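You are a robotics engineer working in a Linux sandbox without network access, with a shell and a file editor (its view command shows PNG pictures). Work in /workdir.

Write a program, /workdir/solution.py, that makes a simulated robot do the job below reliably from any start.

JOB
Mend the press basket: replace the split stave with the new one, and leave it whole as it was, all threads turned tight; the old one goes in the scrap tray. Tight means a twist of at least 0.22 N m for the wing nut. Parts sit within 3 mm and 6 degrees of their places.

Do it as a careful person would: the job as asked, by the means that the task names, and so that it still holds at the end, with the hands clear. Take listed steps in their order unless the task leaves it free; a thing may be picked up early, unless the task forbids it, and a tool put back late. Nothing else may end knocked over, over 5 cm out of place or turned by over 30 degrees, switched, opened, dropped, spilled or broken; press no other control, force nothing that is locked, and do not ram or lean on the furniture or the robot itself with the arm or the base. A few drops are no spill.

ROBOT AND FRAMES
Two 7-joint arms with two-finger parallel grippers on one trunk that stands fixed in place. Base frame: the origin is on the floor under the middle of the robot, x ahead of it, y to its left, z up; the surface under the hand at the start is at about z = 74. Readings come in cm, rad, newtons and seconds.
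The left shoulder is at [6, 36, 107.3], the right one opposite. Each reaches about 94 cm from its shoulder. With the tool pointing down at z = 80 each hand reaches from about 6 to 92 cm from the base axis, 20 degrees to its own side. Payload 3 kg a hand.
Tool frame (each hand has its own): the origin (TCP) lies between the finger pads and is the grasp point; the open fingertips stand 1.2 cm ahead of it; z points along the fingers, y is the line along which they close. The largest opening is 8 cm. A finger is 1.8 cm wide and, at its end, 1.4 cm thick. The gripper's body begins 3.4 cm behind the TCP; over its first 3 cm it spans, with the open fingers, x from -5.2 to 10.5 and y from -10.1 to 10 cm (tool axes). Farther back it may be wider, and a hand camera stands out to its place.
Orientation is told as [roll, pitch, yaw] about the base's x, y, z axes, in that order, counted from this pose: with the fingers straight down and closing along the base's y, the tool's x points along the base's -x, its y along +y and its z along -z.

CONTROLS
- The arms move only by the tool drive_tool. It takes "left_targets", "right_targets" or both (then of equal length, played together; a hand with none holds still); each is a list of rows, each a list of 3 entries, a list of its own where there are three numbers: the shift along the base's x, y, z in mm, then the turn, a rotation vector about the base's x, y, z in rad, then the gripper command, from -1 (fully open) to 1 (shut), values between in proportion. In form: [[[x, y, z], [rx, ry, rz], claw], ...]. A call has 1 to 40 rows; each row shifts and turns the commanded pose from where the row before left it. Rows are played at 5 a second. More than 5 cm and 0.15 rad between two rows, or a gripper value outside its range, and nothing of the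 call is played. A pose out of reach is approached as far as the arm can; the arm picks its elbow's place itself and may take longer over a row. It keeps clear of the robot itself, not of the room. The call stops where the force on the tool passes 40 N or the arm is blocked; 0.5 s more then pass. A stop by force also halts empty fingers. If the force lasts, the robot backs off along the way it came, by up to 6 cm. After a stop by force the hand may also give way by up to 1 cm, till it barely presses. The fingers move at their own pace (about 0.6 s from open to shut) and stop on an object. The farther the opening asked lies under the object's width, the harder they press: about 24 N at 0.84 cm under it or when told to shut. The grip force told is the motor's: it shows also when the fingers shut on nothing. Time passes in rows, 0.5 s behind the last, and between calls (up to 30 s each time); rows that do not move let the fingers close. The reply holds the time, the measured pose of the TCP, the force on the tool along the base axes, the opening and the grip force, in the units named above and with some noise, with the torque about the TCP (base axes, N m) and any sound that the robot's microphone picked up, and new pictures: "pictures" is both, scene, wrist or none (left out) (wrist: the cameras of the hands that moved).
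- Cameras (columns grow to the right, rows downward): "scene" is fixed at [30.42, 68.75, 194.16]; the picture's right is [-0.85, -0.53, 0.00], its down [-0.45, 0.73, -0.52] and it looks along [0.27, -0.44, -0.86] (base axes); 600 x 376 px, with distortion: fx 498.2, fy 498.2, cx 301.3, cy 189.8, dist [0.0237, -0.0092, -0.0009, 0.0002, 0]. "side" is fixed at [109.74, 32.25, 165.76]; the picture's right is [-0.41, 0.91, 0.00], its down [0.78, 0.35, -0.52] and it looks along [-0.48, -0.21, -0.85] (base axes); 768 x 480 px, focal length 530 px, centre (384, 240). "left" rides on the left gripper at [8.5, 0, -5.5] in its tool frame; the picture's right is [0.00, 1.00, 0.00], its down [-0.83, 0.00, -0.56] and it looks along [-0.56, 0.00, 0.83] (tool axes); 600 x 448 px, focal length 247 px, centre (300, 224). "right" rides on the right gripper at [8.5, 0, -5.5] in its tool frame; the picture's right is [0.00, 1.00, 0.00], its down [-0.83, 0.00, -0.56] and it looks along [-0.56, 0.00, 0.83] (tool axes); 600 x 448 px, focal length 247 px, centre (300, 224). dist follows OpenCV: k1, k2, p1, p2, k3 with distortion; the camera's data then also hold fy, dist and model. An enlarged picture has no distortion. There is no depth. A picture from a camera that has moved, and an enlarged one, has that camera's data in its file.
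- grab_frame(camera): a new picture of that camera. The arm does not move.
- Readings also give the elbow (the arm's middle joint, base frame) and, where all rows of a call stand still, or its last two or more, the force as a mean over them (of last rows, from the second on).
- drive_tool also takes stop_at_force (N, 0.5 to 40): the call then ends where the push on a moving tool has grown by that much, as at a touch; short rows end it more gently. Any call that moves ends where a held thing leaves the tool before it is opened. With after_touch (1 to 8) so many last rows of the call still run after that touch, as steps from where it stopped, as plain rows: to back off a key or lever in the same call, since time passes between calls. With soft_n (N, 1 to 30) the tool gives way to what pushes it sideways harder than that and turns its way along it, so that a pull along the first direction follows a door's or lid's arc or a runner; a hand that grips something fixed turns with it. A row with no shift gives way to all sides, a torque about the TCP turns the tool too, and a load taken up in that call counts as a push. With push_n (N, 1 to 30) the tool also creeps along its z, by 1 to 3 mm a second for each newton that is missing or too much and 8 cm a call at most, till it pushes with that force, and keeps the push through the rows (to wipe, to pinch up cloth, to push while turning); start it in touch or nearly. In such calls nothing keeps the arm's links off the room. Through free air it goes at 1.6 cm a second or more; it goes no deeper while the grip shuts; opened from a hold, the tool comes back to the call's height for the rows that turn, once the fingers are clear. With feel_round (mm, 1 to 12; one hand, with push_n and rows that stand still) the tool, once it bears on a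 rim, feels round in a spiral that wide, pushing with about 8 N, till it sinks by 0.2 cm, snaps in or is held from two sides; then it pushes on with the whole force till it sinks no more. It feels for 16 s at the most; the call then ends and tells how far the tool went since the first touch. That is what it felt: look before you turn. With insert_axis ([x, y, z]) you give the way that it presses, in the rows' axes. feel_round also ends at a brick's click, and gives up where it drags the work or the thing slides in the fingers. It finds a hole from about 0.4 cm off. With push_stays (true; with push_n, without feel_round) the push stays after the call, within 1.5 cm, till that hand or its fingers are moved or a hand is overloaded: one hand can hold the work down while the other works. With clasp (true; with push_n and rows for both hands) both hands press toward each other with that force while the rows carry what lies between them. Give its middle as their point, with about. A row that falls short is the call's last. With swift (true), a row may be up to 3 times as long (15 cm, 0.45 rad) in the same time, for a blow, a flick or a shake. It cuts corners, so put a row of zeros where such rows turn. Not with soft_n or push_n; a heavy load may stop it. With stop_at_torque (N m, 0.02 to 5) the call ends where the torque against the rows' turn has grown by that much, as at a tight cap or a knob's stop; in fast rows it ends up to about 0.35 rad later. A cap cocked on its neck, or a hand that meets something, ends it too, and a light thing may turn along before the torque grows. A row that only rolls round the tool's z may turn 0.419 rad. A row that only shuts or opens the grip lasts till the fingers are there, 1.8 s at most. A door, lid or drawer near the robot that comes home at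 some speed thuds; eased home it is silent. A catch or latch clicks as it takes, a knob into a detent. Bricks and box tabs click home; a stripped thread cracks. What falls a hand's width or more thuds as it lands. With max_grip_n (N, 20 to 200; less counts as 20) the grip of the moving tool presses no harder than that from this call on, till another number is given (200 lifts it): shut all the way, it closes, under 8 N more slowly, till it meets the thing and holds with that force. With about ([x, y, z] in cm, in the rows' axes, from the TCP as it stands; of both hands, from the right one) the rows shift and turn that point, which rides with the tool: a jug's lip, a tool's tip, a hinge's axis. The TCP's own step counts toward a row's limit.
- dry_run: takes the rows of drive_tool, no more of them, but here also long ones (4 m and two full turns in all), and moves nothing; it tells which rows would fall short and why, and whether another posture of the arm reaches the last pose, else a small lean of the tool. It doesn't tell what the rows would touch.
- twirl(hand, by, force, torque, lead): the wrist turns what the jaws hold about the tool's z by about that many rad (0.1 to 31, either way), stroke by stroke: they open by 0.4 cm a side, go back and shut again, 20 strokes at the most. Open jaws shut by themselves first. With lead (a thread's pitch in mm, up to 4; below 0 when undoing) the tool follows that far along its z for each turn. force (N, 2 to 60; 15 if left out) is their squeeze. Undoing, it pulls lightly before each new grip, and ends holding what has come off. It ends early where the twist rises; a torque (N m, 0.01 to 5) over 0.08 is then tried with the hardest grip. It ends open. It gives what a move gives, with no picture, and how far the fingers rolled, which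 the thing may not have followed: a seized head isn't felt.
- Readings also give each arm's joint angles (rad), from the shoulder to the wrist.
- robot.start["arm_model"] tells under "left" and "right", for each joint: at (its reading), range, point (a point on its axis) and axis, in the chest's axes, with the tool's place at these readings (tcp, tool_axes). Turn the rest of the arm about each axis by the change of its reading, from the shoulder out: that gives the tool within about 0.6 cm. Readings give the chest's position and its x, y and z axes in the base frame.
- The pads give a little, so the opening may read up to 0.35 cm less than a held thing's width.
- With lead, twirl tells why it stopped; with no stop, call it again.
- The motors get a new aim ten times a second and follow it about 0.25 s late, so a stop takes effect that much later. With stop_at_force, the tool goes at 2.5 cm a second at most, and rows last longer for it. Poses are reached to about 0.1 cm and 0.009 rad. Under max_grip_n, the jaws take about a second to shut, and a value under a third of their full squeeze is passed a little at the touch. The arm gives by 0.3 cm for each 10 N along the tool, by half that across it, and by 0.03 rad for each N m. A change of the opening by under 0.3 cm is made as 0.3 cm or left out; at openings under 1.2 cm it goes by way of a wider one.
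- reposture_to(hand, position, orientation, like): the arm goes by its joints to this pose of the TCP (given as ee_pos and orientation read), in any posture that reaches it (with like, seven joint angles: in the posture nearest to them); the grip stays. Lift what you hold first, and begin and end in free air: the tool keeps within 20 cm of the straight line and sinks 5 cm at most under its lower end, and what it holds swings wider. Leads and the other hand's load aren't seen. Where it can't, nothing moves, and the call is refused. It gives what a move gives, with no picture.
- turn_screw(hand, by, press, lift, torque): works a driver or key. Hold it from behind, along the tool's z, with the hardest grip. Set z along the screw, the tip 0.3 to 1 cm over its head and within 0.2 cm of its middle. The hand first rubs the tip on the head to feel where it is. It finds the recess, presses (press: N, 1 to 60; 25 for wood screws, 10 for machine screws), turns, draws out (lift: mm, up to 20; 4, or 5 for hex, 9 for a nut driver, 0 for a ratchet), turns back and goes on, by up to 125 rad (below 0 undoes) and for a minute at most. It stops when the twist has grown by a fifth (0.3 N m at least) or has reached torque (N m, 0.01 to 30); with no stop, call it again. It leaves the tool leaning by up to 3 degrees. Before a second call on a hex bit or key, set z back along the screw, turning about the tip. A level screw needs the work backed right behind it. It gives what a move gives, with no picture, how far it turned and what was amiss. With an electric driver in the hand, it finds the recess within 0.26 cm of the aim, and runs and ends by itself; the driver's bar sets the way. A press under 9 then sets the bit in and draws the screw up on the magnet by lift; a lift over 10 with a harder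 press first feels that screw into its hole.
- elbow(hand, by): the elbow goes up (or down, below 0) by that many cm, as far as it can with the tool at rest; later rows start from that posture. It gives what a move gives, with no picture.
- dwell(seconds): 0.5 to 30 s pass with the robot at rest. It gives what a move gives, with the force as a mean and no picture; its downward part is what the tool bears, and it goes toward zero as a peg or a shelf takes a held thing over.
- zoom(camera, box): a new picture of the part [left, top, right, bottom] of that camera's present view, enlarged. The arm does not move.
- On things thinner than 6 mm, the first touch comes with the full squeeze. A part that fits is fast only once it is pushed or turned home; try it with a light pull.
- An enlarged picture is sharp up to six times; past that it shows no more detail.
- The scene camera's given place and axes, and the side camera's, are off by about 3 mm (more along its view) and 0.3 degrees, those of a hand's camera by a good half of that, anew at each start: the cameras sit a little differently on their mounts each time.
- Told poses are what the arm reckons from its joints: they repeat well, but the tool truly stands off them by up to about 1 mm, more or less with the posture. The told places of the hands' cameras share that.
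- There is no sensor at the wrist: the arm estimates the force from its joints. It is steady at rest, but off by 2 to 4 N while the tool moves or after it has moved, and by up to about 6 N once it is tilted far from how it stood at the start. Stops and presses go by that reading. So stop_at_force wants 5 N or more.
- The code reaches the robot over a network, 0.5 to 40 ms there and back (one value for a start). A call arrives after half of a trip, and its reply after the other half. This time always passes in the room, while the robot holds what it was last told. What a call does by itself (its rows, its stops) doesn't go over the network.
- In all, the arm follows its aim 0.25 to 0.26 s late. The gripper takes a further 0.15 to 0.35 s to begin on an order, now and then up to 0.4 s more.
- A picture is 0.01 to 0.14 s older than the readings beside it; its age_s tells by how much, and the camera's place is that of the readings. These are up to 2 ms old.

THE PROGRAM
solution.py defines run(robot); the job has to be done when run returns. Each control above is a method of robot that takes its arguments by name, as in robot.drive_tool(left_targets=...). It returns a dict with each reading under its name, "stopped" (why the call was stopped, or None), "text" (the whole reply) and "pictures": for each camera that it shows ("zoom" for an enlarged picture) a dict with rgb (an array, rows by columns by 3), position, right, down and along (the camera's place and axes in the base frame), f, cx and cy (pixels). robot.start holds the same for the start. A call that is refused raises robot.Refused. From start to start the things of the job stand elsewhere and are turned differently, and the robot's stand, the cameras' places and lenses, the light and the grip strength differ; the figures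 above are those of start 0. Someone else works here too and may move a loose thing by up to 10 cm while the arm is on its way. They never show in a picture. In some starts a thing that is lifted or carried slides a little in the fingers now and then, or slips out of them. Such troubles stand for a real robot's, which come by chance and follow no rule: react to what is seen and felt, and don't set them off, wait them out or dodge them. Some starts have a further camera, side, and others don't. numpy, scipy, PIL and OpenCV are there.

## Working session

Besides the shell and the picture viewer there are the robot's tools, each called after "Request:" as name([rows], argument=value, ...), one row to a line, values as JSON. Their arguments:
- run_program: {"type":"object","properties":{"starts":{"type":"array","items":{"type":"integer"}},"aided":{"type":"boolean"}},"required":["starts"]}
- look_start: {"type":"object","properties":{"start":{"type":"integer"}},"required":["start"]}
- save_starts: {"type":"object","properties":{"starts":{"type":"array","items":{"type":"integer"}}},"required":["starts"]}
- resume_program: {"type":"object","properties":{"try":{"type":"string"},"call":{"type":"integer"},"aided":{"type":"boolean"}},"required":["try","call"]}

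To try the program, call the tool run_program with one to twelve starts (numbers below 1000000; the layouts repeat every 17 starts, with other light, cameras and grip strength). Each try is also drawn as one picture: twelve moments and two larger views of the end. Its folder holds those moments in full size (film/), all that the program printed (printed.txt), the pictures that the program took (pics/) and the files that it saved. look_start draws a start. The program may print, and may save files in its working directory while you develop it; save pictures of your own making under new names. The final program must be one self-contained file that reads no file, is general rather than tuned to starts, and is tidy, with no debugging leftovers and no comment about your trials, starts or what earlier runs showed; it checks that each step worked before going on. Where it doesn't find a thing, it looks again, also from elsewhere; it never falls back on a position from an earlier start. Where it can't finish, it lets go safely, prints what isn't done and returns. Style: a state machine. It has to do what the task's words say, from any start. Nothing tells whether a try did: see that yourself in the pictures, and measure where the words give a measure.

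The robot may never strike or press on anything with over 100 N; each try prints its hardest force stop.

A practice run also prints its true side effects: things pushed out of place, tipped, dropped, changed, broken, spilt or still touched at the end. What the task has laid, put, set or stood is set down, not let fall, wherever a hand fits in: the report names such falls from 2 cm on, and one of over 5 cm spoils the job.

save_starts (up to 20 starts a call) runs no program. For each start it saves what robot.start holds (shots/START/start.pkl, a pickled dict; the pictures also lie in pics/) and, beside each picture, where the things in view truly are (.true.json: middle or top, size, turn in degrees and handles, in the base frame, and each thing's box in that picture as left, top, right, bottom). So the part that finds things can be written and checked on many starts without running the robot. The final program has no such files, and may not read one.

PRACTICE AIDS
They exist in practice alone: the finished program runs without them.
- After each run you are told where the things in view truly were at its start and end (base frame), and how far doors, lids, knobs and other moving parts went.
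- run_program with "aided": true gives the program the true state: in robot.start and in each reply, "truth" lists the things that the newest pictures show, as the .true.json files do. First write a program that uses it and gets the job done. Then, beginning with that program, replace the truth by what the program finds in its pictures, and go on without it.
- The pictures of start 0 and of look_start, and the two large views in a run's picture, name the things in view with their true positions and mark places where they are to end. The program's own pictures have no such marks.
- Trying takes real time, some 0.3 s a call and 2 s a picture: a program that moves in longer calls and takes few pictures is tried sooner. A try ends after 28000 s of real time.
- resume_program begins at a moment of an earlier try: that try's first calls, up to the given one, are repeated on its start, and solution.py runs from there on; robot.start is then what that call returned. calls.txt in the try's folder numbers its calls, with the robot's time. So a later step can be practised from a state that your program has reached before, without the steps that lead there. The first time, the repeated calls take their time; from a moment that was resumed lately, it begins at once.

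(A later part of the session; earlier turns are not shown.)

Request:
run_program(starts=[112,113,114,115,116,117,118,119,120,121,122,123])

```text
start 112: the program ran to its end; ended at 685 s after 322 calls; force stops 0; side effects: none; picture: runs/018_start112/film.png
truly, at the start (base frame, cm): juice pan middle [69.7, 1.0, 80.4], turned -93.0 degrees; new stave middle [66.7, 26.9, 79.8], turned -114.0 degrees; stave middle [64.9, -2.1, 80.0], turned -57.0 degrees; stave middle [67.7, -4.4, 80.0], turned -21.0 degrees; stave middle [71.2, -4.6, 80.0], turned 15.0 degrees; stave middle [74.2, -2.6, 80.0], turned 51.0 degrees; stave middle [75.5, 0.7, 80.0], turned 87.0 degrees; stave middle [74.6, 4.2, 80.0], turned 123.0 degrees; stave middle [71.8, 6.4, 80.0], turned 159.0 degrees; stave middle [68.2, 6.6, 80.0], turned -165.0 degrees; stave middle [65.2, 4.7, 80.0], turned -129.0 degrees; top hoop middle [69.7, 1.0, 84.6], turned -93.0 degrees; wing nut middle [70.2, 9.6, 86.6], turned -93.0 degrees; wing nut middle [69.3, -7.6, 86.6], turned -93.0 degrees; split stave middle [63.9, 1.3, 80.0], turned -93.0 degrees; basket scrap top [74.9, -25.6, 74.4], turned -119.0 degrees
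truly, at the end (base frame, cm): juice pan middle [69.8, 1.0, 80.4], turned -93.0 degrees; new stave middle [64.0, 1.3, 80.0], turned -93.0 degrees; stave middle [64.9, -2.2, 80.0], turned -57.0 degrees; stave middle [67.7, -4.4, 80.0], turned -21.0 degrees; stave middle [71.3, -4.6, 80.0], turned 15.0 degrees; stave middle [74.3, -2.6, 80.0], turned 51.0 degrees; stave middle [75.6, 0.7, 80.0], turned 87.0 degrees; stave middle [74.6, 4.2, 80.0], turned 123.0 degrees; stave middle [71.8, 6.4, 80.0], turned 159.0 degrees; stave middle [68.2, 6.6, 80.0], turned -165.0 degrees; stave middle [65.2, 4.7, 80.0], turned -129.0 degrees; top hoop middle [69.7, 1.0, 84.6], turned -93.0 degrees; wing nut middle [70.2, 9.6, 86.6], turned 64.0 degrees; wing nut middle [69.3, -7.6, 86.6], turned 53.0 degrees; split stave middle [76.4, -26.1, 75.7], turned -41.0 degrees; basket scrap top [74.9, -25.6, 74.4], turned -119.0 degrees

start 113: the program ran to its end; ended at 683 s after 317 calls; force stops 0; side effects: none; picture: runs/018_start113/film.png
truly, at the start (base frame, cm): juice pan middle [60.1, 5.6, 80.4], turned -91.0 degrees; new stave middle [49.5, 26.4, 79.8], turned -59.0 degrees; stave middle [55.4, 2.3, 80.0], turned -55.0 degrees; stave middle [58.2, 0.2, 80.0], turned -19.0 degrees; stave middle [61.8, 0.1, 80.0], turned 17.0 degrees; stave middle [64.7, 2.1, 80.0], turned 53.0 degrees; stave middle [65.9, 5.5, 80.0], turned 89.0 degrees; stave middle [64.9, 8.9, 80.0], turned 125.0 degrees; stave middle [62.0, 11.1, 80.0], turned 161.0 degrees; stave middle [58.5, 11.2, 80.0], turned -163.0 degrees; stave middle [55.5, 9.1, 80.0], turned -127.0 degrees; top hoop middle [60.1, 5.6, 84.6], turned -91.0 degrees; wing nut middle [60.3, 14.2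, 86.6], turned -91.0 degrees; wing nut middle [59.9, -3.0, 86.6], turned -91.0 degrees; split stave middle [54.3, 5.8, 80.0], turned -91.0 degrees; basket scrap top [73.3, -26.9, 74.4], turned -98.0 degrees
truly, at the end (base frame, cm): juice pan middle [60.0, 5.6, 80.4], turned -91.0 degrees; new stave middle [54.1, 5.7, 80.0], turned -91.0 degrees; stave middle [55.2, 2.3, 80.0], turned -55.0 degrees; stave middle [58.1, 0.2, 80.0], turned -19.0 degrees; stave middle [61.7, 0.1, 80.0], turned 17.0 degrees; stave middle [64.6, 2.1, 80.0], turned 53.0 degrees; stave middle [65.8, 5.5, 80.0], turned 89.0 degrees; stave middle [64.8, 8.9, 80.0], turned 125.0 degrees; stave middle [61.9, 11.1, 80.0], turned 161.0 degrees; stave middle [58.3, 11.2, 80.0], turned -163.0 degrees; stave middle [55.4, 9.2, 80.0], turned -127.0 degrees; top hoop middle [60.0, 5.6, 84.6], turned -91.0 degrees; wing nut middle [60.2, 14.2, 86.6], turned 61.0 degrees; wing nut middle [59.8, -3.0, 86.6], turned -126.0 degrees; split stave middle [73.8, -25.2, 75.7], turned 62.0 degrees; basket scrap top [73.3, -26.9, 74.4], turned -98.0 degrees

start 114: the program ran to its end; ended at 690 s after 314 calls; force stops 0; side effects: none; picture: runs/018_start114/film.png
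truly, at the start (base frame, cm): juice pan middle [49.2, 14.0, 80.4], turned -85.0 degrees; new stave middle [48.8, 32.9, 79.8], turned -73.0 degrees; stave middle [44.8, 10.2, 80.0], turned -49.0 degrees; stave middle [47.9, 8.3, 80.0], turned -13.0 degrees; stave middle [51.4, 8.6, 80.0], turned 23.0 degrees; stave middle [54.2, 11.0, 80.0], turned 59.0 degrees; stave middle [55.0, 14.4, 80.0], turned 95.0 degrees; stave middle [53.6, 17.8, 80.0], turned 131.0 degrees; stave middle [50.6, 19.6, 80.0], turned 167.0 degrees; stave middle [47.0, 19.3, 80.0], turned -157.0 degrees; stave middle [44.3, 17.0, 80.0], turned -121.0 degrees; top hoop middle [49.2, 14.0, 84.6], turned -85.0 degrees; wing nut middle [48.5, 22.6, 86.6], turned -85.0 degrees; wing nut middle [49.9, 5.4, 86.6], turned -85.0 degrees; split stave middle [43.4, 13.5, 80.0], turned -85.0 degrees; basket scrap top [46.3, -20.8, 74.4], turned -83.0 degrees
truly, at the end (base frame, cm): juice pan middle [49.3, 14.0, 80.4], turned -86.0 degrees; new stave middle [43.5, 13.6, 80.0], turned -85.0 degrees; stave middle [44.9, 10.3, 80.0], turned -50.0 degrees; stave middle [48.0, 8.4, 80.0], turned -14.0 degrees; stave middle [51.5, 8.7, 80.0], turned 22.0 degrees; stave middle [54.3, 11.0, 80.0], turned 58.0 degrees; stave middle [55.1, 14.5, 80.0], turned 94.0 degrees; stave middle [53.8, 17.8, 80.0], turned 130.0 degrees; stave middle [50.7, 19.7, 80.0], turned 166.0 degrees; stave middle [47.1, 19.4, 80.0], turned -158.0 degrees; stave middle [44.4, 17.1, 80.0], turned -122.0 degrees; top hoop middle [49.4, 14.0, 84.6], turned -85.0 degrees; wing nut middle [48.7, 22.6, 86.6], turned -112.0 degrees; wing nut middle [50.0, 5.4, 86.6], turned 70.0 degrees; split stave middle [46.3, -19.4, 75.7], turned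 72.0 degrees; basket scrap top [46.3, -20.8, 74.4], turned -83.0 degrees

start 115: the program ran to its end; ended at 847 s after 363 calls; force stops 0; side effects: none; picture: runs/018_start115/film.png
truly, at the start (base frame, cm): juice pan middle [59.1, -1.3, 80.4], turned -92.0 degrees; new stave middle [67.9, 24.6, 79.8], turned -87.0 degrees; stave middle [54.3, -4.6, 80.0], turned -56.0 degrees; stave middle [57.1, -6.8, 80.0], turned -20.0 degrees; stave middle [60.7, -6.9, 80.0], turned 16.0 degrees; stave middle [63.7, -4.9, 80.0], turned 52.0 degrees; stave middle [64.9, -1.5, 80.0], turned 88.0 degrees; stave middle [63.9, 1.9, 80.0], turned 124.0 degrees; stave middle [61.0, 4.1, 80.0], turned 160.0 degrees; stave middle [57.4, 4.2, 80.0], turned -164.0 degrees; stave middle [54.5, 2.2, 80.0], turned -128.0 degrees; top hoop middle [59.1, -1.3, 84.6], turned -92.0 degrees; wing nut middle [59.3, 7.3, 86.6], turned -92.0 degrees; wing nut middle [58.8, -9.9, 86.6], turned -92.0 degrees; split stave middle [53.3, -1.2, 80.0], turned -92.0 degrees; basket scrap top [82.5, -15.3, 74.4], turned -118.0 degrees
truly, at the end (base frame, cm): juice pan middle [59.1, -1.3, 80.4], turned -91.0 degrees; new stave middle [53.2, -1.2, 80.0], turned -92.0 degrees; stave middle [54.3, -4.6, 80.0], turned -55.0 degrees; stave middle [57.1, -6.8, 80.0], turned -19.0 degrees; stave middle [60.7, -6.9, 80.0], turned 17.0 degrees; stave middle [63.7, -4.9, 80.0], turned 53.0 degrees; stave middle [64.8, -1.5, 80.0], turned 89.0 degrees; stave middle [61.0, 4.1, 80.0], turned 161.0 degrees; stave middle [57.4, 4.2, 80.0], turned -163.0 degrees; stave middle [54.5, 2.2, 80.0], turned -127.0 degrees; top hoop middle [59.1, -1.3, 84.6], turned -91.0 degrees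; wing nut middle [59.3, 7.3, 86.6], turned -119.0 degrees; wing nut middle [58.8, -9.9, 86.6], turned 61.0 degrees; split stave middle [82.4, -16.2, 75.7], turned 96.0 degrees; basket scrap top [82.5, -15.3, 74.4], turned -118.0 degrees
seat_hoop: the hoop slipped out of the fingers
seat_hoop: the hoop slipped out of the fingers
seat_hoop: the fingers met something on the way to the hoop

start 116: the program ran to its end; ended at 749 s after 338 calls; force stops 1, the hardest at 40 N; side effects: none; picture: runs/018_start116/film.png
truly, at the start (base frame, cm): juice pan middle [70.3, 7.3, 80.4], turned -75.0 degrees; new stave middle [51.2, 20.8, 79.8], turned -102.0 degrees; stave middle [66.7, 2.7, 80.0], turned -39.0 degrees; stave middle [70.1, 1.5, 80.0], turned -3.0 degrees; stave middle [73.5, 2.4, 80.0], turned 33.0 degrees; stave middle [75.7, 5.2, 80.0], turned 69.0 degrees; stave middle [75.9, 8.8, 80.0], turned 105.0 degrees; stave middle [73.9, 11.8, 80.0], turned 141.0 degrees; stave middle [70.6, 13.1, 80.0], turned 177.0 degrees; stave middle [67.1, 12.1, 80.0], turned -147.0 degrees; stave middle [64.9, 9.3, 80.0], turned -111.0 degrees; top hoop middle [70.3, 7.3, 84.6], turned -75.0 degrees; wing nut middle [68.0, 15.5, 86.6], turned -75.0 degrees; wing nut middle [72.6, -1.0, 86.6], turned -75.0 degrees; split stave middle [64.7, 5.7, 80.0], turned -75.0 degrees; basket scrap top [87.7, -22.6, 74.4], turned -72.0 degrees
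truly, at the end (base frame, cm): juice pan middle [70.2, 7.3, 80.4], turned -74.0 degrees; new stave middle [64.5, 5.7, 80.0], turned -74.0 degrees; stave middle [66.6, 2.7, 80.0], turned -38.0 degrees; stave middle [70.0, 1.5, 80.0], turned -2.0 degrees; stave middle [73.4, 2.5, 80.0], turned 34.0 degrees; stave middle [75.6, 5.3, 80.0], turned 70.0 degrees; stave middle [75.7, 8.9, 80.0], turned 106.0 degrees; stave middle [73.7, 11.8, 80.0], turned 142.0 degrees; stave middle [70.4, 13.1, 80.0], turned 178.0 degrees; stave middle [66.9, 12.1, 80.0], turned -146.0 degrees; stave middle [64.7, 9.3, 80.0], turned -110.0 degrees; top hoop middle [70.2, 7.2, 84.6], turned -74.0 degrees; wing nut middle [67.8, 15.5, 86.6], turned 77.0 degrees; wing nut middle [72.5, -1.0, 86.6], turned -102.0 degrees; split stave middle [87.1, -20.8, 75.7], turned 106.0 degrees; basket scrap top [87.7, -22.6, 74.4], turned -72.0 degrees
seat_hoop: the fingers met something on the way to the hoop
recover: the left arm was stopped in row 1 (left hand): the force on the tool passed its limit at 40 N (the readings are from after the stop); the commanded pose is now the measured one

start 117: the program ran to its end; ended at 715 s after 328 calls; force stops 0; side effects: none; picture: runs/018_start117/film.png
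truly, at the start (base frame, cm): juice pan middle [55.3, 8.1, 80.4], turned -76.0 degrees; new stave middle [61.9, 33.2, 79.8], turned -58.0 degrees; stave middle [51.6, 3.7, 80.0], turned -40.0 degrees; stave middle [54.9, 2.4, 80.0], turned -4.0 degrees; stave middle [58.4, 3.3, 80.0], turned 32.0 degrees; stave middle [60.7, 6.0, 80.0], turned 68.0 degrees; stave middle [60.9, 9.6, 80.0], turned 104.0 degrees; stave middle [59.0, 12.6, 80.0], turned 140.0 degrees; stave middle [55.7, 13.9, 80.0], turned 176.0 degrees; stave middle [52.2, 13.0, 80.0], turned -148.0 degrees; stave middle [49.9, 10.3, 80.0], turned -112.0 degrees; top hoop middle [55.3, 8.1, 84.6], turned -76.0 degrees; wing nut middle [53.2, 16.5, 86.6], turned -76.0 degrees; wing nut middle [57.5, -0.2, 86.6], turned -76.0 degrees; split stave middle [49.7, 6.7, 80.0], turned -76.0 degrees; basket scrap top [81.9, -18.1, 74.4], turned -94.0 degrees
truly, at the end (base frame, cm): juice pan middle [55.2, 8.1, 80.4], turned -75.0 degrees; new stave middle [49.6, 6.6, 80.0], turned -75.0 degrees; stave middle [51.6, 3.7, 80.0], turned -39.0 degrees; stave middle [54.9, 2.4, 80.0], turned -3.0 degrees; stave middle [58.4, 3.3, 80.0], turned 33.0 degrees; stave middle [60.6, 6.0, 80.0], turned 69.0 degrees; stave middle [60.9, 9.6, 80.0], turned 105.0 degrees; stave middle [58.9, 12.6, 80.0], turned 141.0 degrees; stave middle [55.6, 13.9, 80.0], turned 177.0 degrees; stave middle [52.1, 13.0, 80.0], turned -147.0 degrees; stave middle [49.8, 10.3, 80.0], turned -111.0 degrees; top hoop middle [55.2, 8.2, 84.6], turned -76.0 degrees; wing nut middle [53.1, 16.5, 86.6], turned 83.0 degrees; wing nut middle [57.4, -0.2, 86.6], turned 77.0 degrees; split stave middle [80.4, -19.6, 75.7], turned -158.0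 degrees; basket scrap top [81.9, -18.1, 74.4], turned -94.0 degrees

start 118: the program ran to its end; ended at 692 s after 310 calls; force stops 0; side effects: none; picture: runs/018_start118/film.png
truly, at the start (base frame, cm): juice pan middle [71.4, 4.9, 80.4], turned -79.0 degrees; new stave middle [60.0, 23.9, 79.8], turned -101.0 degrees; stave middle [67.4, 0.7, 80.0], turned -43.0 degrees; stave middle [70.7, -0.9, 80.0], turned -7.0 degrees; stave middle [74.2, -0.2, 80.0], turned 29.0 degrees; stave middle [76.7, 2.5, 80.0], turned 65.0 degrees; stave middle [77.1, 6.0, 80.0], turned 101.0 degrees; stave middle [75.4, 9.1, 80.0], turned 137.0 degrees; stave middle [72.1, 10.7, 80.0], turned 173.0 degrees; stave middle [68.6, 10.0, 80.0], turned -151.0 degrees; stave middle [66.1, 7.4, 80.0], turned -115.0 degrees; top hoop middle [71.4, 4.9, 84.6], turned -79.0 degrees; wing nut middle [69.8, 13.3, 86.6], turned -79.0 degrees; wing nut middle [73.0, -3.5, 86.6], turned -79.0 degrees; split stave middle [65.7, 3.8, 80.0], turned -79.0 degrees; basket scrap top [65.2, -31.0, 74.4], turned -81.0 degrees
truly, at the end (base frame, cm): juice pan middle [71.4, 4.9, 80.4], turned -79.0 degrees; new stave middle [65.7, 3.8, 80.0], turned -79.0 degrees; stave middle [67.4, 0.7, 80.0], turned -43.0 degrees; stave middle [70.7, -0.9, 80.0], turned -7.0 degrees; stave middle [74.2, -0.2, 80.0], turned 29.0 degrees; stave middle [76.6, 2.4, 80.0], turned 65.0 degrees; stave middle [77.1, 6.0, 80.0], turned 101.0 degrees; stave middle [75.4, 9.1, 80.0], turned 137.0 degrees; stave middle [72.1, 10.6, 80.0], turned 173.0 degrees; stave middle [68.6, 10.0, 80.0], turned -151.0 degrees; stave middle [66.1, 7.4, 80.0], turned -115.0 degrees; top hoop middle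 [71.4, 4.9, 84.6], turned -79.0 degrees; wing nut middle [69.8, 13.3, 86.6], turned -107.0 degrees; wing nut middle [73.0, -3.6, 86.6], turned -112.0 degrees; split stave middle [65.1, -29.6, 75.7], turned 90.0 degrees; basket scrap top [65.2, -31.0, 74.4], turned -81.0 degrees

start 119: the program ran to its end; ended at 690 s after 317 calls; force stops 0; side effects: none; picture: runs/018_start119/film.png
truly, at the start (base frame, cm): juice pan middle [69.5, 13.3, 80.4], turned -108.0 degrees; new stave middle [62.3, 36.3, 79.8], turned -88.0 degrees; stave middle [63.9, 11.5, 80.0], turned -72.0 degrees; stave middle [66.0, 8.6, 80.0], turned -36.0 degrees; stave middle [69.4, 7.5, 80.0], turned 0.0 degrees; stave middle [72.9, 8.6, 80.0], turned 36.0 degrees; stave middle [75.0, 11.5, 80.0], turned 72.0 degrees; stave middle [75.0, 15.0, 80.0], turned 108.0 degrees; stave middle [72.9, 18.0, 80.0], turned 144.0 degrees; stave middle [69.5, 19.1, 80.0], turned 180.0 degrees; stave middle [66.1, 18.0, 80.0], turned -144.0 degrees; top hoop middle [69.5, 13.3, 84.6], turned -108.0 degrees; wing nut middle [72.1, 21.4, 86.6], turned -108.0 degrees; wing nut middle [66.8, 5.1, 86.6], turned -108.0 degrees; split stave middle [64.0, 15.1, 80.0], turned -108.0 degrees; basket scrap top [68.7, -14.2, 74.4], turned -53.0 degrees
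truly, at the end (base frame, cm): juice pan middle [69.5, 13.3, 80.4], turned -106.0 degrees; new stave middle [63.9, 14.9, 80.0], turned -106.0 degrees; stave middle [64.0, 11.4, 80.0], turned -70.0 degrees; stave middle [66.2, 8.5, 80.0], turned -34.0 degrees; stave middle [69.6, 7.5, 80.0], turned 2.0 degrees; stave middle [73.0, 8.7, 80.0], turned 38.0 degrees; stave middle [75.0, 11.7, 80.0], turned 74.0 degrees; stave middle [74.9, 15.3, 80.0], turned 110.0 degrees; stave middle [72.8, 18.1, 80.0], turned 146.0 degrees; stave middle [69.3, 19.1, 80.0], turned -178.0 degrees; stave middle [65.9, 17.9, 80.0], turned -142.0 degrees; top hoop middle [69.5, 13.4, 84.6], turned -106.0 degrees; wing nut middle [71.9, 21.6, 86.6], turned 43.0 degrees; wing nut middle [67.1, 5.1, 86.6], turned 46.0 degrees; split stave middle [67.6, -15.0, 75.7], turned -143.0 degrees; basket scrap top [68.7, -14.2, 74.4], turned -53.0 degrees

start 120: the program ran to its end; ended at 677 s after 310 calls; force stops 0; side effects: none; picture: runs/018_start120/film.png
truly, at the start (base frame, cm): juice pan middle [43.8, 2.7, 80.4], turned -64.0 degrees; new stave middle [53.0, 23.0, 79.8], turned -101.0 degrees; stave middle [41.0, -2.4, 80.0], turned -28.0 degrees; stave middle [44.6, -3.1, 80.0], turned 8.0 degrees; stave middle [47.8, -1.5, 80.0], turned 44.0 degrees; stave middle [49.5, 1.6, 80.0], turned 80.0 degrees; stave middle [49.0, 5.2, 80.0], turned 116.0 degrees; stave middle [46.5, 7.8, 80.0], turned 152.0 degrees; stave middle [43.0, 8.4, 80.0], turned -172.0 degrees; stave middle [39.8, 6.9, 80.0], turned -136.0 degrees; stave middle [38.1, 3.7, 80.0], turned -100.0 degrees; top hoop middle [43.8, 2.7, 84.6], turned -64.0 degrees; wing nut middle [40.1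, 10.5, 86.6], turned -64.0 degrees; wing nut middle [47.5, -5.1, 86.6], turned -64.0 degrees; split stave middle [38.6, 0.2, 80.0], turned -64.0 degrees; basket scrap top [64.7, -25.3, 74.4], turned -91.0 degrees
truly, at the end (base frame, cm): juice pan middle [43.7, 2.7, 80.4], turned -65.0 degrees; new stave middle [38.4, 0.3, 80.0], turned -66.0 degrees; stave middle [40.9, -2.3, 80.0], turned -29.0 degrees; stave middle [44.4, -3.0, 80.0], turned 7.0 degrees; stave middle [47.6, -1.5, 80.0], turned 43.0 degrees; stave middle [49.4, 1.6, 80.0], turned 79.0 degrees; stave middle [49.0, 5.2, 80.0], turned 115.0 degrees; stave middle [46.6, 7.8, 80.0], turned 151.0 degrees; stave middle [43.0, 8.5, 80.0], turned -173.0 degrees; stave middle [39.8, 7.0, 80.0], turned -137.0 degrees; stave middle [38.0, 3.9, 80.0], turned -101.0 degrees; top hoop middle [43.8, 2.7, 84.6], turned -65.0 degrees; wing nut middle [40.1, 10.5, 86.6], turned 83.0 degrees; wing nut middle [47.3, -5.1, 86.6], turned 90.0 degrees; split stave middle [64.8, -23.8, 75.7], turned 83.0 degrees; basket scrap top [64.7, -25.3, 74.4], turned -91.0 degrees

start 121: the program ran to its end; ended at 686 s after 312 calls; force stops 0; side effects: none; picture: runs/018_start121/film.png
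truly, at the start (base frame, cm): juice pan middle [65.0, 11.4, 80.4], turned -48.0 degrees; new stave middle [48.9, 36.1, 79.8], turned -99.0 degrees; stave middle [63.8, 5.8, 80.0], turned -12.0 degrees; stave middle [67.4, 6.2, 80.0], turned 24.0 degrees; stave middle [70.1, 8.6, 80.0], turned 60.0 degrees; stave middle [70.8, 12.1, 80.0], turned 96.0 degrees; stave middle [69.3, 15.3, 80.0], turned 132.0 degrees; stave middle [66.2, 17.1, 80.0], turned 168.0 degrees; stave middle [62.6, 16.7, 80.0], turned -156.0 degrees; stave middle [60.0, 14.3, 80.0], turned -120.0 degrees; stave middle [59.3, 10.8, 80.0], turned -84.0 degrees; top hoop middle [65.0, 11.4, 84.6], turned -48.0 degrees; wing nut middle [59.2, 17.8, 86.6], turned -48.0 degrees; wing nut middle [70.8, 5.1, 86.6], turned -48.0 degrees; split stave middle [60.7, 7.5, 80.0], turned -48.0 degrees; basket scrap top [64.2, -16.3, 74.4], turned -86.0 degrees
truly, at the end (base frame, cm): juice pan middle [65.0, 11.5, 80.4], turned -48.0 degrees; new stave middle [60.6, 7.5, 80.0], turned -48.0 degrees; stave middle [63.7, 5.8, 80.0], turned -12.0 degrees; stave middle [67.3, 6.2, 80.0], turned 24.0 degrees; stave middle [70.0, 8.6, 80.0], turned 60.0 degrees; stave middle [70.7, 12.1, 80.0], turned 96.0 degrees; stave middle [69.3, 15.4, 80.0], turned 132.0 degrees; stave middle [66.2, 17.1, 80.0], turned 168.0 degrees; stave middle [62.6, 16.8, 80.0], turned -156.0 degrees; stave middle [59.9, 14.4, 80.0], turned -120.0 degrees; stave middle [59.2, 10.9, 80.0], turned -84.0 degrees; top hoop middle [65.0, 11.5, 84.6], turned -48.0 degrees; wing nut middle [59.2, 17.9, 86.6], turned 96.0 degrees; wing nut middle [70.7, 5.1, 86.6], turned 110.0 degrees; split stave middle [62.8, -16.6, 75.7], turned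 -180.0 degrees; basket scrap top [64.2, -16.3, 74.4], turned -86.0 degrees

start 122: the program ran to its end; ended at 726 s after 331 calls; force stops 0; side effects: none; picture: runs/018_start122/film.png
truly, at the start (base frame, cm): juice pan middle [67.6, 12.5, 80.4], turned -94.0 degrees; new stave middle [66.6, 33.2, 79.8], turned -87.0 degrees; stave middle [62.7, 9.5, 80.0], turned -58.0 degrees; stave middle [65.4, 7.2, 80.0], turned -22.0 degrees; stave middle [69.0, 6.9, 80.0], turned 14.0 degrees; stave middle [72.0, 8.8, 80.0], turned 50.0 degrees; stave middle [73.4, 12.1, 80.0], turned 86.0 degrees; stave middle [72.5, 15.6, 80.0], turned 122.0 degrees; stave middle [69.8, 17.9, 80.0], turned 158.0 degrees; stave middle [66.2, 18.2, 80.0], turned -166.0 degrees; stave middle [63.2, 16.3, 80.0], turned -130.0 degrees; top hoop middle [67.6, 12.5, 84.6], turned -94.0 degrees; wing nut middle [68.3, 21.1, 86.6], turned -94.0 degrees; wing nut middle [66.9, 4.0, 86.6], turned -94.0 degrees; split stave middle [61.8, 13.0, 80.0], turned -94.0 degrees; basket scrap top [76.4, -13.1, 74.4], turned -100.0 degrees
truly, at the end (base frame, cm): juice pan middle [67.5, 12.5, 80.4], turned -95.0 degrees; new stave middle [61.8, 13.0, 80.0], turned -95.0 degrees; stave middle [62.6, 9.5, 80.0], turned -59.0 degrees; stave middle [65.3, 7.2, 80.0], turned -23.0 degrees; stave middle [68.9, 6.9, 80.0], turned 13.0 degrees; stave middle [71.9, 8.8, 80.0], turned 49.0 degrees; stave middle [73.3, 12.1, 80.0], turned 85.0 degrees; stave middle [72.5, 15.5, 80.0], turned 121.0 degrees; stave middle [69.8, 17.9, 80.0], turned 157.0 degrees; stave middle [66.2, 18.2, 80.0], turned -167.0 degrees; stave middle [63.1, 16.3, 80.0], turned -131.0 degrees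; top hoop middle [67.5, 12.5, 84.6], turned -95.0 degrees; wing nut middle [68.2, 21.1, 86.6], turned 57.0 degrees; wing nut middle [66.8, 4.0, 86.6], turned -124.0 degrees; split stave middle [74.7, -14.2, 75.7], turned 174.0 degrees; basket scrap top [76.4, -13.1, 74.4], turned -100.0 degrees

start 123: the program ran to its end; ended at 686 s after 323 calls; force stops 0; side effects: none; picture: runs/018_start123/film.png
truly, at the start (base frame, cm): juice pan middle [78.7, 18.0, 80.4], turned -76.0 degrees; new stave middle [82.4, 39.6, 79.8], turned -87.0 degrees; stave middle [74.9, 13.6, 80.0], turned -40.0 degrees; stave middle [78.2, 12.2, 80.0], turned -4.0 degrees; stave middle [81.7, 13.1, 80.0], turned 32.0 degrees; stave middle [84.0, 15.8, 80.0], turned 68.0 degrees; stave middle [84.3, 19.4, 80.0], turned 104.0 degrees; stave middle [82.4, 22.4, 80.0], turned 140.0 degrees; stave middle [79.1, 23.8, 80.0], turned 176.0 degrees; stave middle [75.6, 23.0, 80.0], turned -148.0 degrees; stave middle [73.3, 20.2, 80.0], turned -112.0 degrees; top hoop middle [78.7, 18.0, 84.6], turned -76.0 degrees; wing nut middle [76.7, 26.4, 86.6], turned -76.0 degrees; wing nut middle [80.7, 9.7, 86.6], turned -76.0 degrees; split stave middle [73.0, 16.6, 80.0], turned -76.0 degrees; basket scrap top [78.8, -10.9, 74.4], turned -57.0 degrees
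truly, at the end (base frame, cm): juice pan middle [78.6, 18.0, 80.4], turned -76.0 degrees; new stave middle [73.0, 16.6, 80.0], turned -76.0 degrees; stave middle [74.8, 13.6, 80.0], turned -40.0 degrees; stave middle [78.2, 12.2, 80.0], turned -4.0 degrees; stave middle [81.6, 13.1, 80.0], turned 32.0 degrees; stave middle [84.0, 15.8, 80.0], turned 68.0 degrees; stave middle [84.2, 19.4, 80.0], turned 104.0 degrees; stave middle [82.3, 22.4, 80.0], turned 140.0 degrees; stave middle [79.0, 23.8, 80.0], turned 176.0 degrees; stave middle [75.5, 22.9, 80.0], turned -148.0 degrees; stave middle [73.2, 20.2, 80.0], turned -112.0 degrees; top hoop middle [78.7, 17.9, 84.6], turned -76.0 degrees; wing nut middle [76.6, 26.3, 86.6], turned -105.0 degrees; wing nut middle [80.6, 9.6, 86.6], turned 78.0 degrees; split stave middle [78.2, -9.6, 75.7], turned 101.0 degrees; basket scrap top [78.8, -10.9, 74.4], turned -57.0 degrees
```

```bash
cd /workdir && cat dev/lg.sh && grep -n '^==\|^!!' runs/018_start115/log.txt | sed -n 1,80p | tr '\n' ';' ; echo; grep -n '^==\|^!!' runs/018_start116/log.txt | tr '\n' ';'
```

```text
#!/bin/sh
# lg.sh run range : log without truth lists
sed -e "s/ \[('.*$//" -e 's/stopped in row \([0-9]*\) ([a-z]* hand): the \([a-z]*\) .*/STOP r\1 \2/' -e "s/'stop_at_//" /workdir/runs/$1/log.txt | sed -n "$2" | cut -c1-${W:-170}
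1:== survey;14:== unscrew;16:== calibrate;82:== park_nut;83:== park;95:== unscrew;156:== park_nut;157:== park;169:== lift_hoop;172:== calibrate;191:== park_hoop;192:== park;246:== find_split_stave;251:== pull_stave;262:== scrap_stave;274:== check_scrap;285:== set_new_stave;286:== pick_up new stave;321:== straighten_staves;348:== seat_hoop;349:== pick_up hoop;361:!! pick_up the hoop slipped out of the fingers;362:!! seat_hoop the hoop slipped out of the fingers;363:== recover;365:== seat_hoop;366:== pick_up hoop;367:== search_loose hoop;388:== inspect hoop;417:!! pick_up the hoop slipped out of the fingers;418:!! seat_hoop the hoop slipped out of the fingers;419:== recover;421:== seat_hoop;422:== pick_up hoop;423:== search_loose hoop;444:== inspect hoop;471:!! pick_up the fingers met something on the way to the hoop;472:!! seat_hoop the fingers met something on the way to the hoop;473:== recover;475:== seat_hoop;476:== pick_up hoop;477:== search_loose hoop;498:== inspect hoop;543:== check_hoop;549:== perch_nut;550:== pick_up wing nut;579:== tighten;622:== check_nut;629:== perch_nut;630:== pick_up wing nut;660:== tighten;703:== check_nut;
1:== survey;9:== unscrew;11:== calibrate;82:== park_nut;83:== park;95:== unscrew;154:== park_nut;155:== park;167:== lift_hoop;178:== park_hoop;179:== park;191:== find_split_stave;196:== pull_stave;198:== calibrate;218:== scrap_stave;230:== check_scrap;241:== set_new_stave;242:== pick_up new stave;276:== straighten_staves;303:== seat_hoop;304:== pick_up hoop;314:!! pick_up the fingers met something on the way to the hoop;315:!! seat_hoop the fingers met something on the way to the hoop;316:== recover;318:!! recover the left arm was stopped in row 1 (left hand): the force on the tool passed its limit at 40 N (the readings are from after the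 stop); the commanded pose is now the measured one;319:== recover;321:== seat_hoop;322:== pick_up hoop;328:== search_loose hoop;349:== inspect hoop;394:== check_hoop;400:== perch_nut;401:== pick_up wing nut;430:== tighten;478:== check_nut;485:== perch_nut;486:== pick_up wing nut;515:== tighten;563:== check_nut;
```

View /workdir/runs/018_start115/film.png

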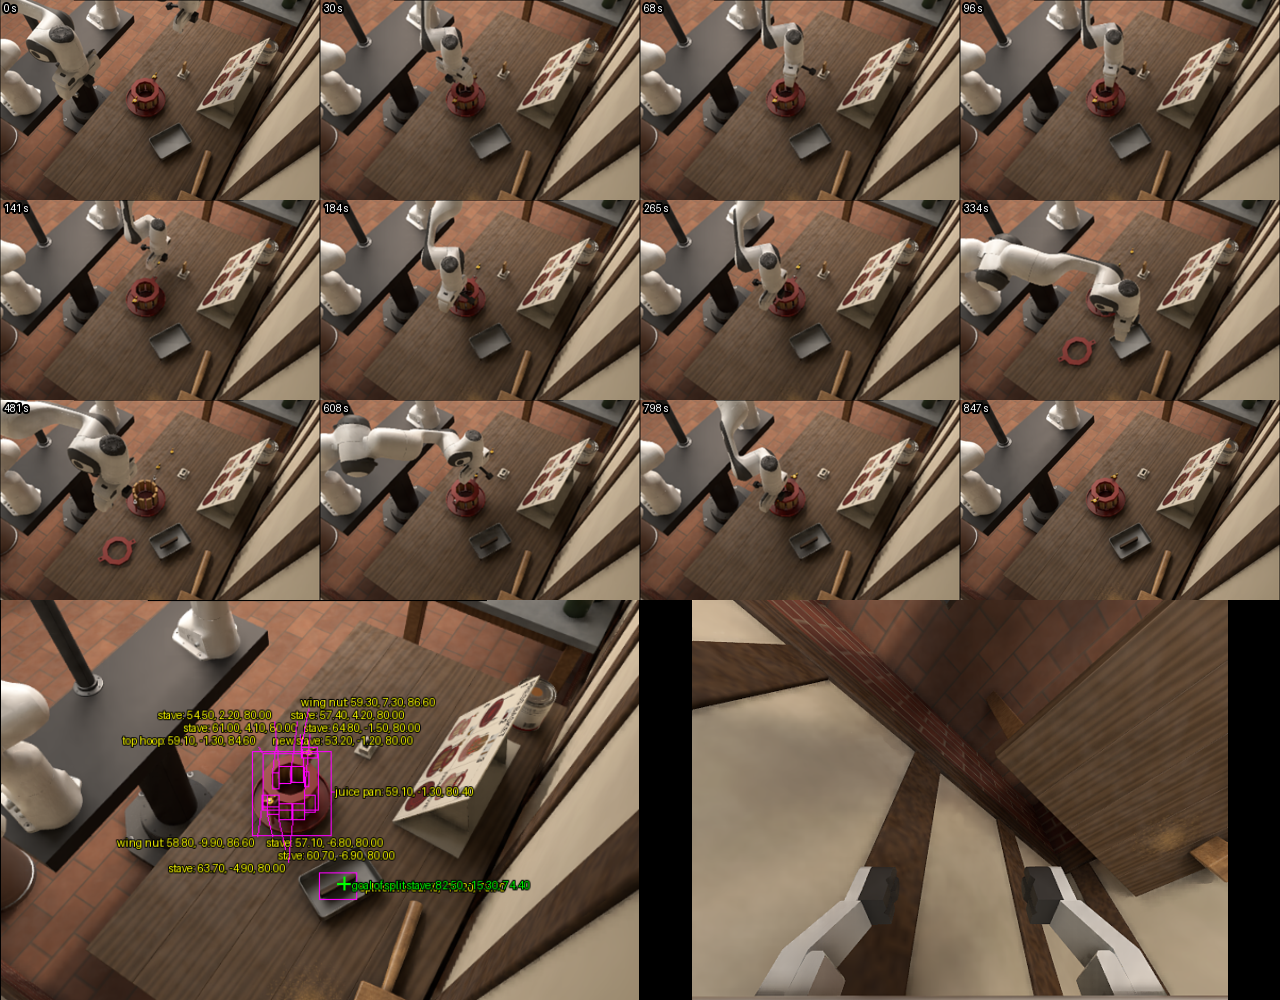

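```bash
cd /workdir && W=190 dev/lg.sh 018_start115 '348,366p;408,421p;462,476p;520,548p'
```

```text
== seat_hoop
== pick_up hoop
      -> choose_grip [right; grip([0.0, 5.8, 1.45] yaw 180.0 tilt 180.0 w2.3 usual True)]  0.1s
#180 l t 389.5 [27.57, 58.27, 112.08] [0.003, -0.002, 0.801] F [0.3, -1.1, 0.3] T -0.12 w 2.81 q [0.1, -1.1, -0.7, 0.6]   
#181 r t 393.5 [58.02, -30.09, 83.87] [-0.005, 0.0, 1.042] F [-0.8, 0.8, -1.6] T -0.2 w 2.81 q [0.2, 0.3, -0.1, -1.0]   
#182 look still_there f 284 []
      fit_shape still_there [63.1, -32.65, 74.09] yaw 61.7 tilt 0.1 sup 0.95 n 430  0.0s
      fit_shape still_there [63.1, -32.65, 74.09] yaw 61.7 tilt 0.1 sup 0.95 n 430  0.0s
      -> still_there True  0.1s
#183 r t 394.9 [58.03, -29.88, 83.85] [0.002, -0.003, 1.073] F [0.0, -1.0, -1.0] T 0.07 w 4.49 q [0.2, 0.3, -0.1, -1.0]   
#184 r t 398.9 [58.04, -29.91, 75.47] [0.003, -0.003, 1.073] F [-0.1, 0.1, 0.7] T 0.09 w 4.49 q [0.2, 0.6, -0.0, -1.0] {force': 9}  
#185 r t 400.2 [58.03, -29.91, 75.47] [0.003, -0.003, 1.073] F [-0.7, 0.1, 0.7] T 0.14 w 2.26 q [0.2, 0.6, -0.0, -1.0]   
#186 r t 402.2 [58.02, -29.87, 78.07] [0.002, -0.003, 1.073] F [0.5, 0.2, -2.4] T 0.02 w 0.0 q [0.2, 0.5, -0.1, -1.0] {force': 12} STOP r7 held
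!! pick_up the hoop slipped out of the fingers
!! seat_hoop the hoop slipped out of the fingers
== recover
#187 r t 403.5 [57.99, -29.8, 82.61] [0.002, -0.005, 1.073] F [0.2, 0.5, -3.9] T -0.03 w 0.0 q [0.2, 0.4, -0.1, -1.0]   
== seat_hoop
== pick_up hoop
      fit_about leads [66.25, -30.55, 79.82] yaw 96.7 tilt 68.2 sup 0.12 n 920  0.0s
      fit_about leads [64.75, -31.38, 82.95] yaw 9.8 tilt 72.7 sup 0.12 n 891  0.0s
      fit_any_way inspect [63.01, -32.59, 74.09] yaw 61.9 tilt 0.0 sup 0.89 n 1374  1.8s
      -> choose_grip [right; grip([-3.41, 4.69, 1.45] yaw -144.0 tilt 180.0 w2.3 usual True)]  0.1s
#199 r t 445.7 [57.28, -33.43, 83.84] [0.003, 0.002, 1.71] F [0.6, 0.1, -1.1] T 0.05 w 8.0 q [0.0, 0.3, 0.0, -1.7]   
#200 r t 447.1 [57.23, -33.33, 83.86] [-0.005, -0.002, 1.711] F [0.7, -0.7, -1.5] T 0.0 w 4.49 q [0.0, 0.3, 0.0, -1.7]   
#201 r t 451.0 [57.26, -33.35, 75.54] [-0.005, -0.002, 1.711] F [-0.1, -0.1, -0.7] T 0.09 w 4.49 q [0.0, 0.5, 0.0, -1.6] {force': 9}  
#202 r t 452.4 [57.25, -33.35, 75.54] [-0.003, -0.002, 1.711] F [-1.5, -0.3, 3.1] T 0.04 w 2.26 q [0.0, 0.5, 0.0, -1.6]   
#203 r t 454.3 [57.21, -33.4, 78.12] [-0.005, -0.002, 1.711] F [-0.2, 0.6, -2.8] T -0.11 w 0.0 q [0.0, 0.5, 0.0, -1.6] {force': 12} STOP r7 held
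!! pick_up the hoop slipped out of the fingers
!! seat_hoop the hoop slipped out of the fingers
== recover
#204 r t 455.7 [57.16, -33.41, 82.64] [-0.005, -0.002, 1.711] F [0.2, -0.2, -1.4] T -0.13 w 0.0 q [0.0, 0.3, 0.0, -1.6]   
== seat_hoop
      fit_about leads [63.04, -32.47, 74.08] yaw 62.6 tilt 0.1 sup 0.91 n 1372  0.0s
      fit_about leads [62.91, -32.52, 78.16] yaw -116.1 tilt 32.6 sup 0.22 n 1429  0.0s
      fit_about leads [65.21, -27.4, 81.09] yaw 98.2 tilt 66.0 sup 0.15 n 843  0.0s
      fit_about leads [64.75, -29.67, 82.49] yaw -0.2 tilt 71.1 sup 0.11 n 797  0.0s
      fit_any_way inspect [63.04, -32.47, 74.08] yaw 62.6 tilt 0.1 sup 0.90 n 1374  1.8s
      -> choose_grip [right; grip([-3.41, -4.69, 1.45] yaw 144.0 tilt 180.0 w2.3 usual True)]  0.1s
#216 r t 497.2 [65.62, -37.65, 83.7] [-0.002, 0.0, 0.461] F [0.2, -0.3, -0.9] T -0.05 w 8.0 q [-0.1, 0.5, 0.1, -0.4]   
#217 r t 498.6 [65.65, -37.65, 83.72] [-0.002, -0.007, 0.468] F [-0.3, 0.4, -1.1] T 0.01 w 4.49 q [-0.1, 0.5, 0.1, -0.5]   
#218 r t 502.6 [65.68, -37.72, 76.84] [0.002, -0.003, 0.468] F [0.4, 0.0, 0.3] T -0.05 w 4.49 q [-0.1, 0.6, 0.1, -0.4] {force': 9} STOP r17 force
!! pick_up the fingers met something on the way to the hoop
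!! seat_hoop the fingers met something on the way to the hoop
== recover
#219 r t 504.5 [65.63, -37.7, 81.23] [0.002, -0.005, 0.468] F [0.0, 0.6, -1.8] T -0.02 w 6.08 q [-0.1, 0.5, 0.1, -0.5]   
== seat_hoop
== pick_up hoop
      fit_any_way inspect [70.75, -35.25, 74.07] yaw -115.2 tilt 0.0 sup 0.90 n 1378  1.8s
      -> choose_grip [right; grip([0.0, 5.8, 1.45] yaw 180.0 tilt 180.0 w2.3 usual True)]  0.1s
#231 r t 546.0 [65.44, -32.7, 83.93] [0.0, -0.004, 1.133] F [0.8, 0.1, -0.7] T -0.09 w 8.0 q [-0.2, 0.5, 0.2, -1.0]   
#232 r t 547.7 [65.54, -32.84, 83.97] [0.0, -0.003, 1.124] F [-0.6, 0.9, -1.5] T -0.02 w 4.49 q [-0.2, 0.5, 0.2, -1.0]   
#233 r t 551.6 [65.55, -32.79, 75.59] [0.0, -0.003, 1.124] F [0.2, -1.6, -0.6] T 0.07 w 4.49 q [-0.1, 0.7, 0.2, -0.9] {force': 9}  
#234 r t 553.0 [65.54, -32.8, 75.6] [0.0, -0.003, 1.126] F [0.6, -1.1, -0.5] T 0.13 w 2.26 q [-0.1, 0.7, 0.2, -0.9]   
#235 r t 554.9 [65.48, -32.79, 78.19] [0.002, 0.002, 1.124] F [0.4, -0.5, -4.7] T -0.01 w 2.26 q [-0.1, 0.6, 0.2, -0.9] {force': 12}  
#236 r t 555.9 [65.47, -32.8, 80.17] [0.002, 0.002, 1.124] F [0.9, 0.6, -4.4] T -0.01 w 2.26 q [-0.1, 0.6, 0.2, -0.9]   
#237 look check_hold f 247 []
      fit_about refit [70.74, -35.31, 78.62] yaw 64.8 tilt 0.2 sup 0.93 n 258  0.0s
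      -> check_hold True ([-0.01, -5.84, 1.54], [0.004, 0.001, -0.008]) 0.1s
#238 r t 559.3 [53.19, -0.97, 90.33] [0.002, -0.004, 1.529] F [0.0, 0.5, -3.7] T 0.02 w 2.26 q [0.2, 0.4, 0.4, -0.7]   
#239 look sight f 247 []
      fit_shape sight [59.12, -1.27, 74.11] yaw 88.7 tilt 0.0 sup 0.78 n 723  0.1s
      fit_shape sight [59.12, -1.27, 74.11] yaw 88.7 tilt 0.0 sup 0.78 n 722  0.0s
#240 look check_hold f 247 []
      fit_about refit [59.06, -1.25, 88.75] yaw 88.0 tilt 0.1 sup 0.90 n 263  0.0s
      -> check_hold True ([0.04, -5.88, 1.57], [0.004, 0.004, -0.007]) 0.1s
#241 r t 560.3 [53.28, -1.13, 90.35] [0.005, 0.002, 1.545] F [-0.5, 1.3, -3.9] T -0.07 w 2.26 q [0.2, 0.4, 0.4, -0.8]   
#242 r t 562.7 [53.24, -1.15, 86.33] [0.005, 0.002, 1.545] F [0.5, 0.0, -1.4] T -0.07 w 2.26 q [0.2, 0.5, 0.4, -0.7] {force': 10}  
#243 r t 564.9 [53.31, -1.05, 85.43] [0.002, -0.002, 1.544] F [-0.4, 0.2, -3.1] T 0.01 w 2.26 q [0.2, 0.5, 0.4, -0.7] {force': 8} STOP r8 force
      -> lower -0.07  0.0s
#244 r t 566.9 [53.21, -1.14, 89.86] [0.003, -0.002, 1.543] F [-0.3, 0.9, -2.6] T 0.06 w 3.86 q [0.2, 0.4, 0.4, -0.7]   
== check_hoop
#245 r t 569.4 [59.11, -1.32, 95.04] [0.002, 0.003, 0.579] F [-0.2, 0.5, -1.1] T -0.04 w 3.86 q [0.3, 0.4, 0.3, 0.1]   
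#246 look sight f 247 []
      fit_shape sight [59.13, -1.21, 74.1] yaw 88.6 tilt 0.0 sup 0.80 n 1018  0.1s
      fit_shape sight [59.13, -1.21, 74.1] yaw 88.6 tilt 0.0 sup 0.80 n 1018  0.0s
      best_fit measure_on_basket [59.14, -1.18, 83.87] yaw 88.7 tilt 0.2 sup 0.88 n 466  0.0s
```

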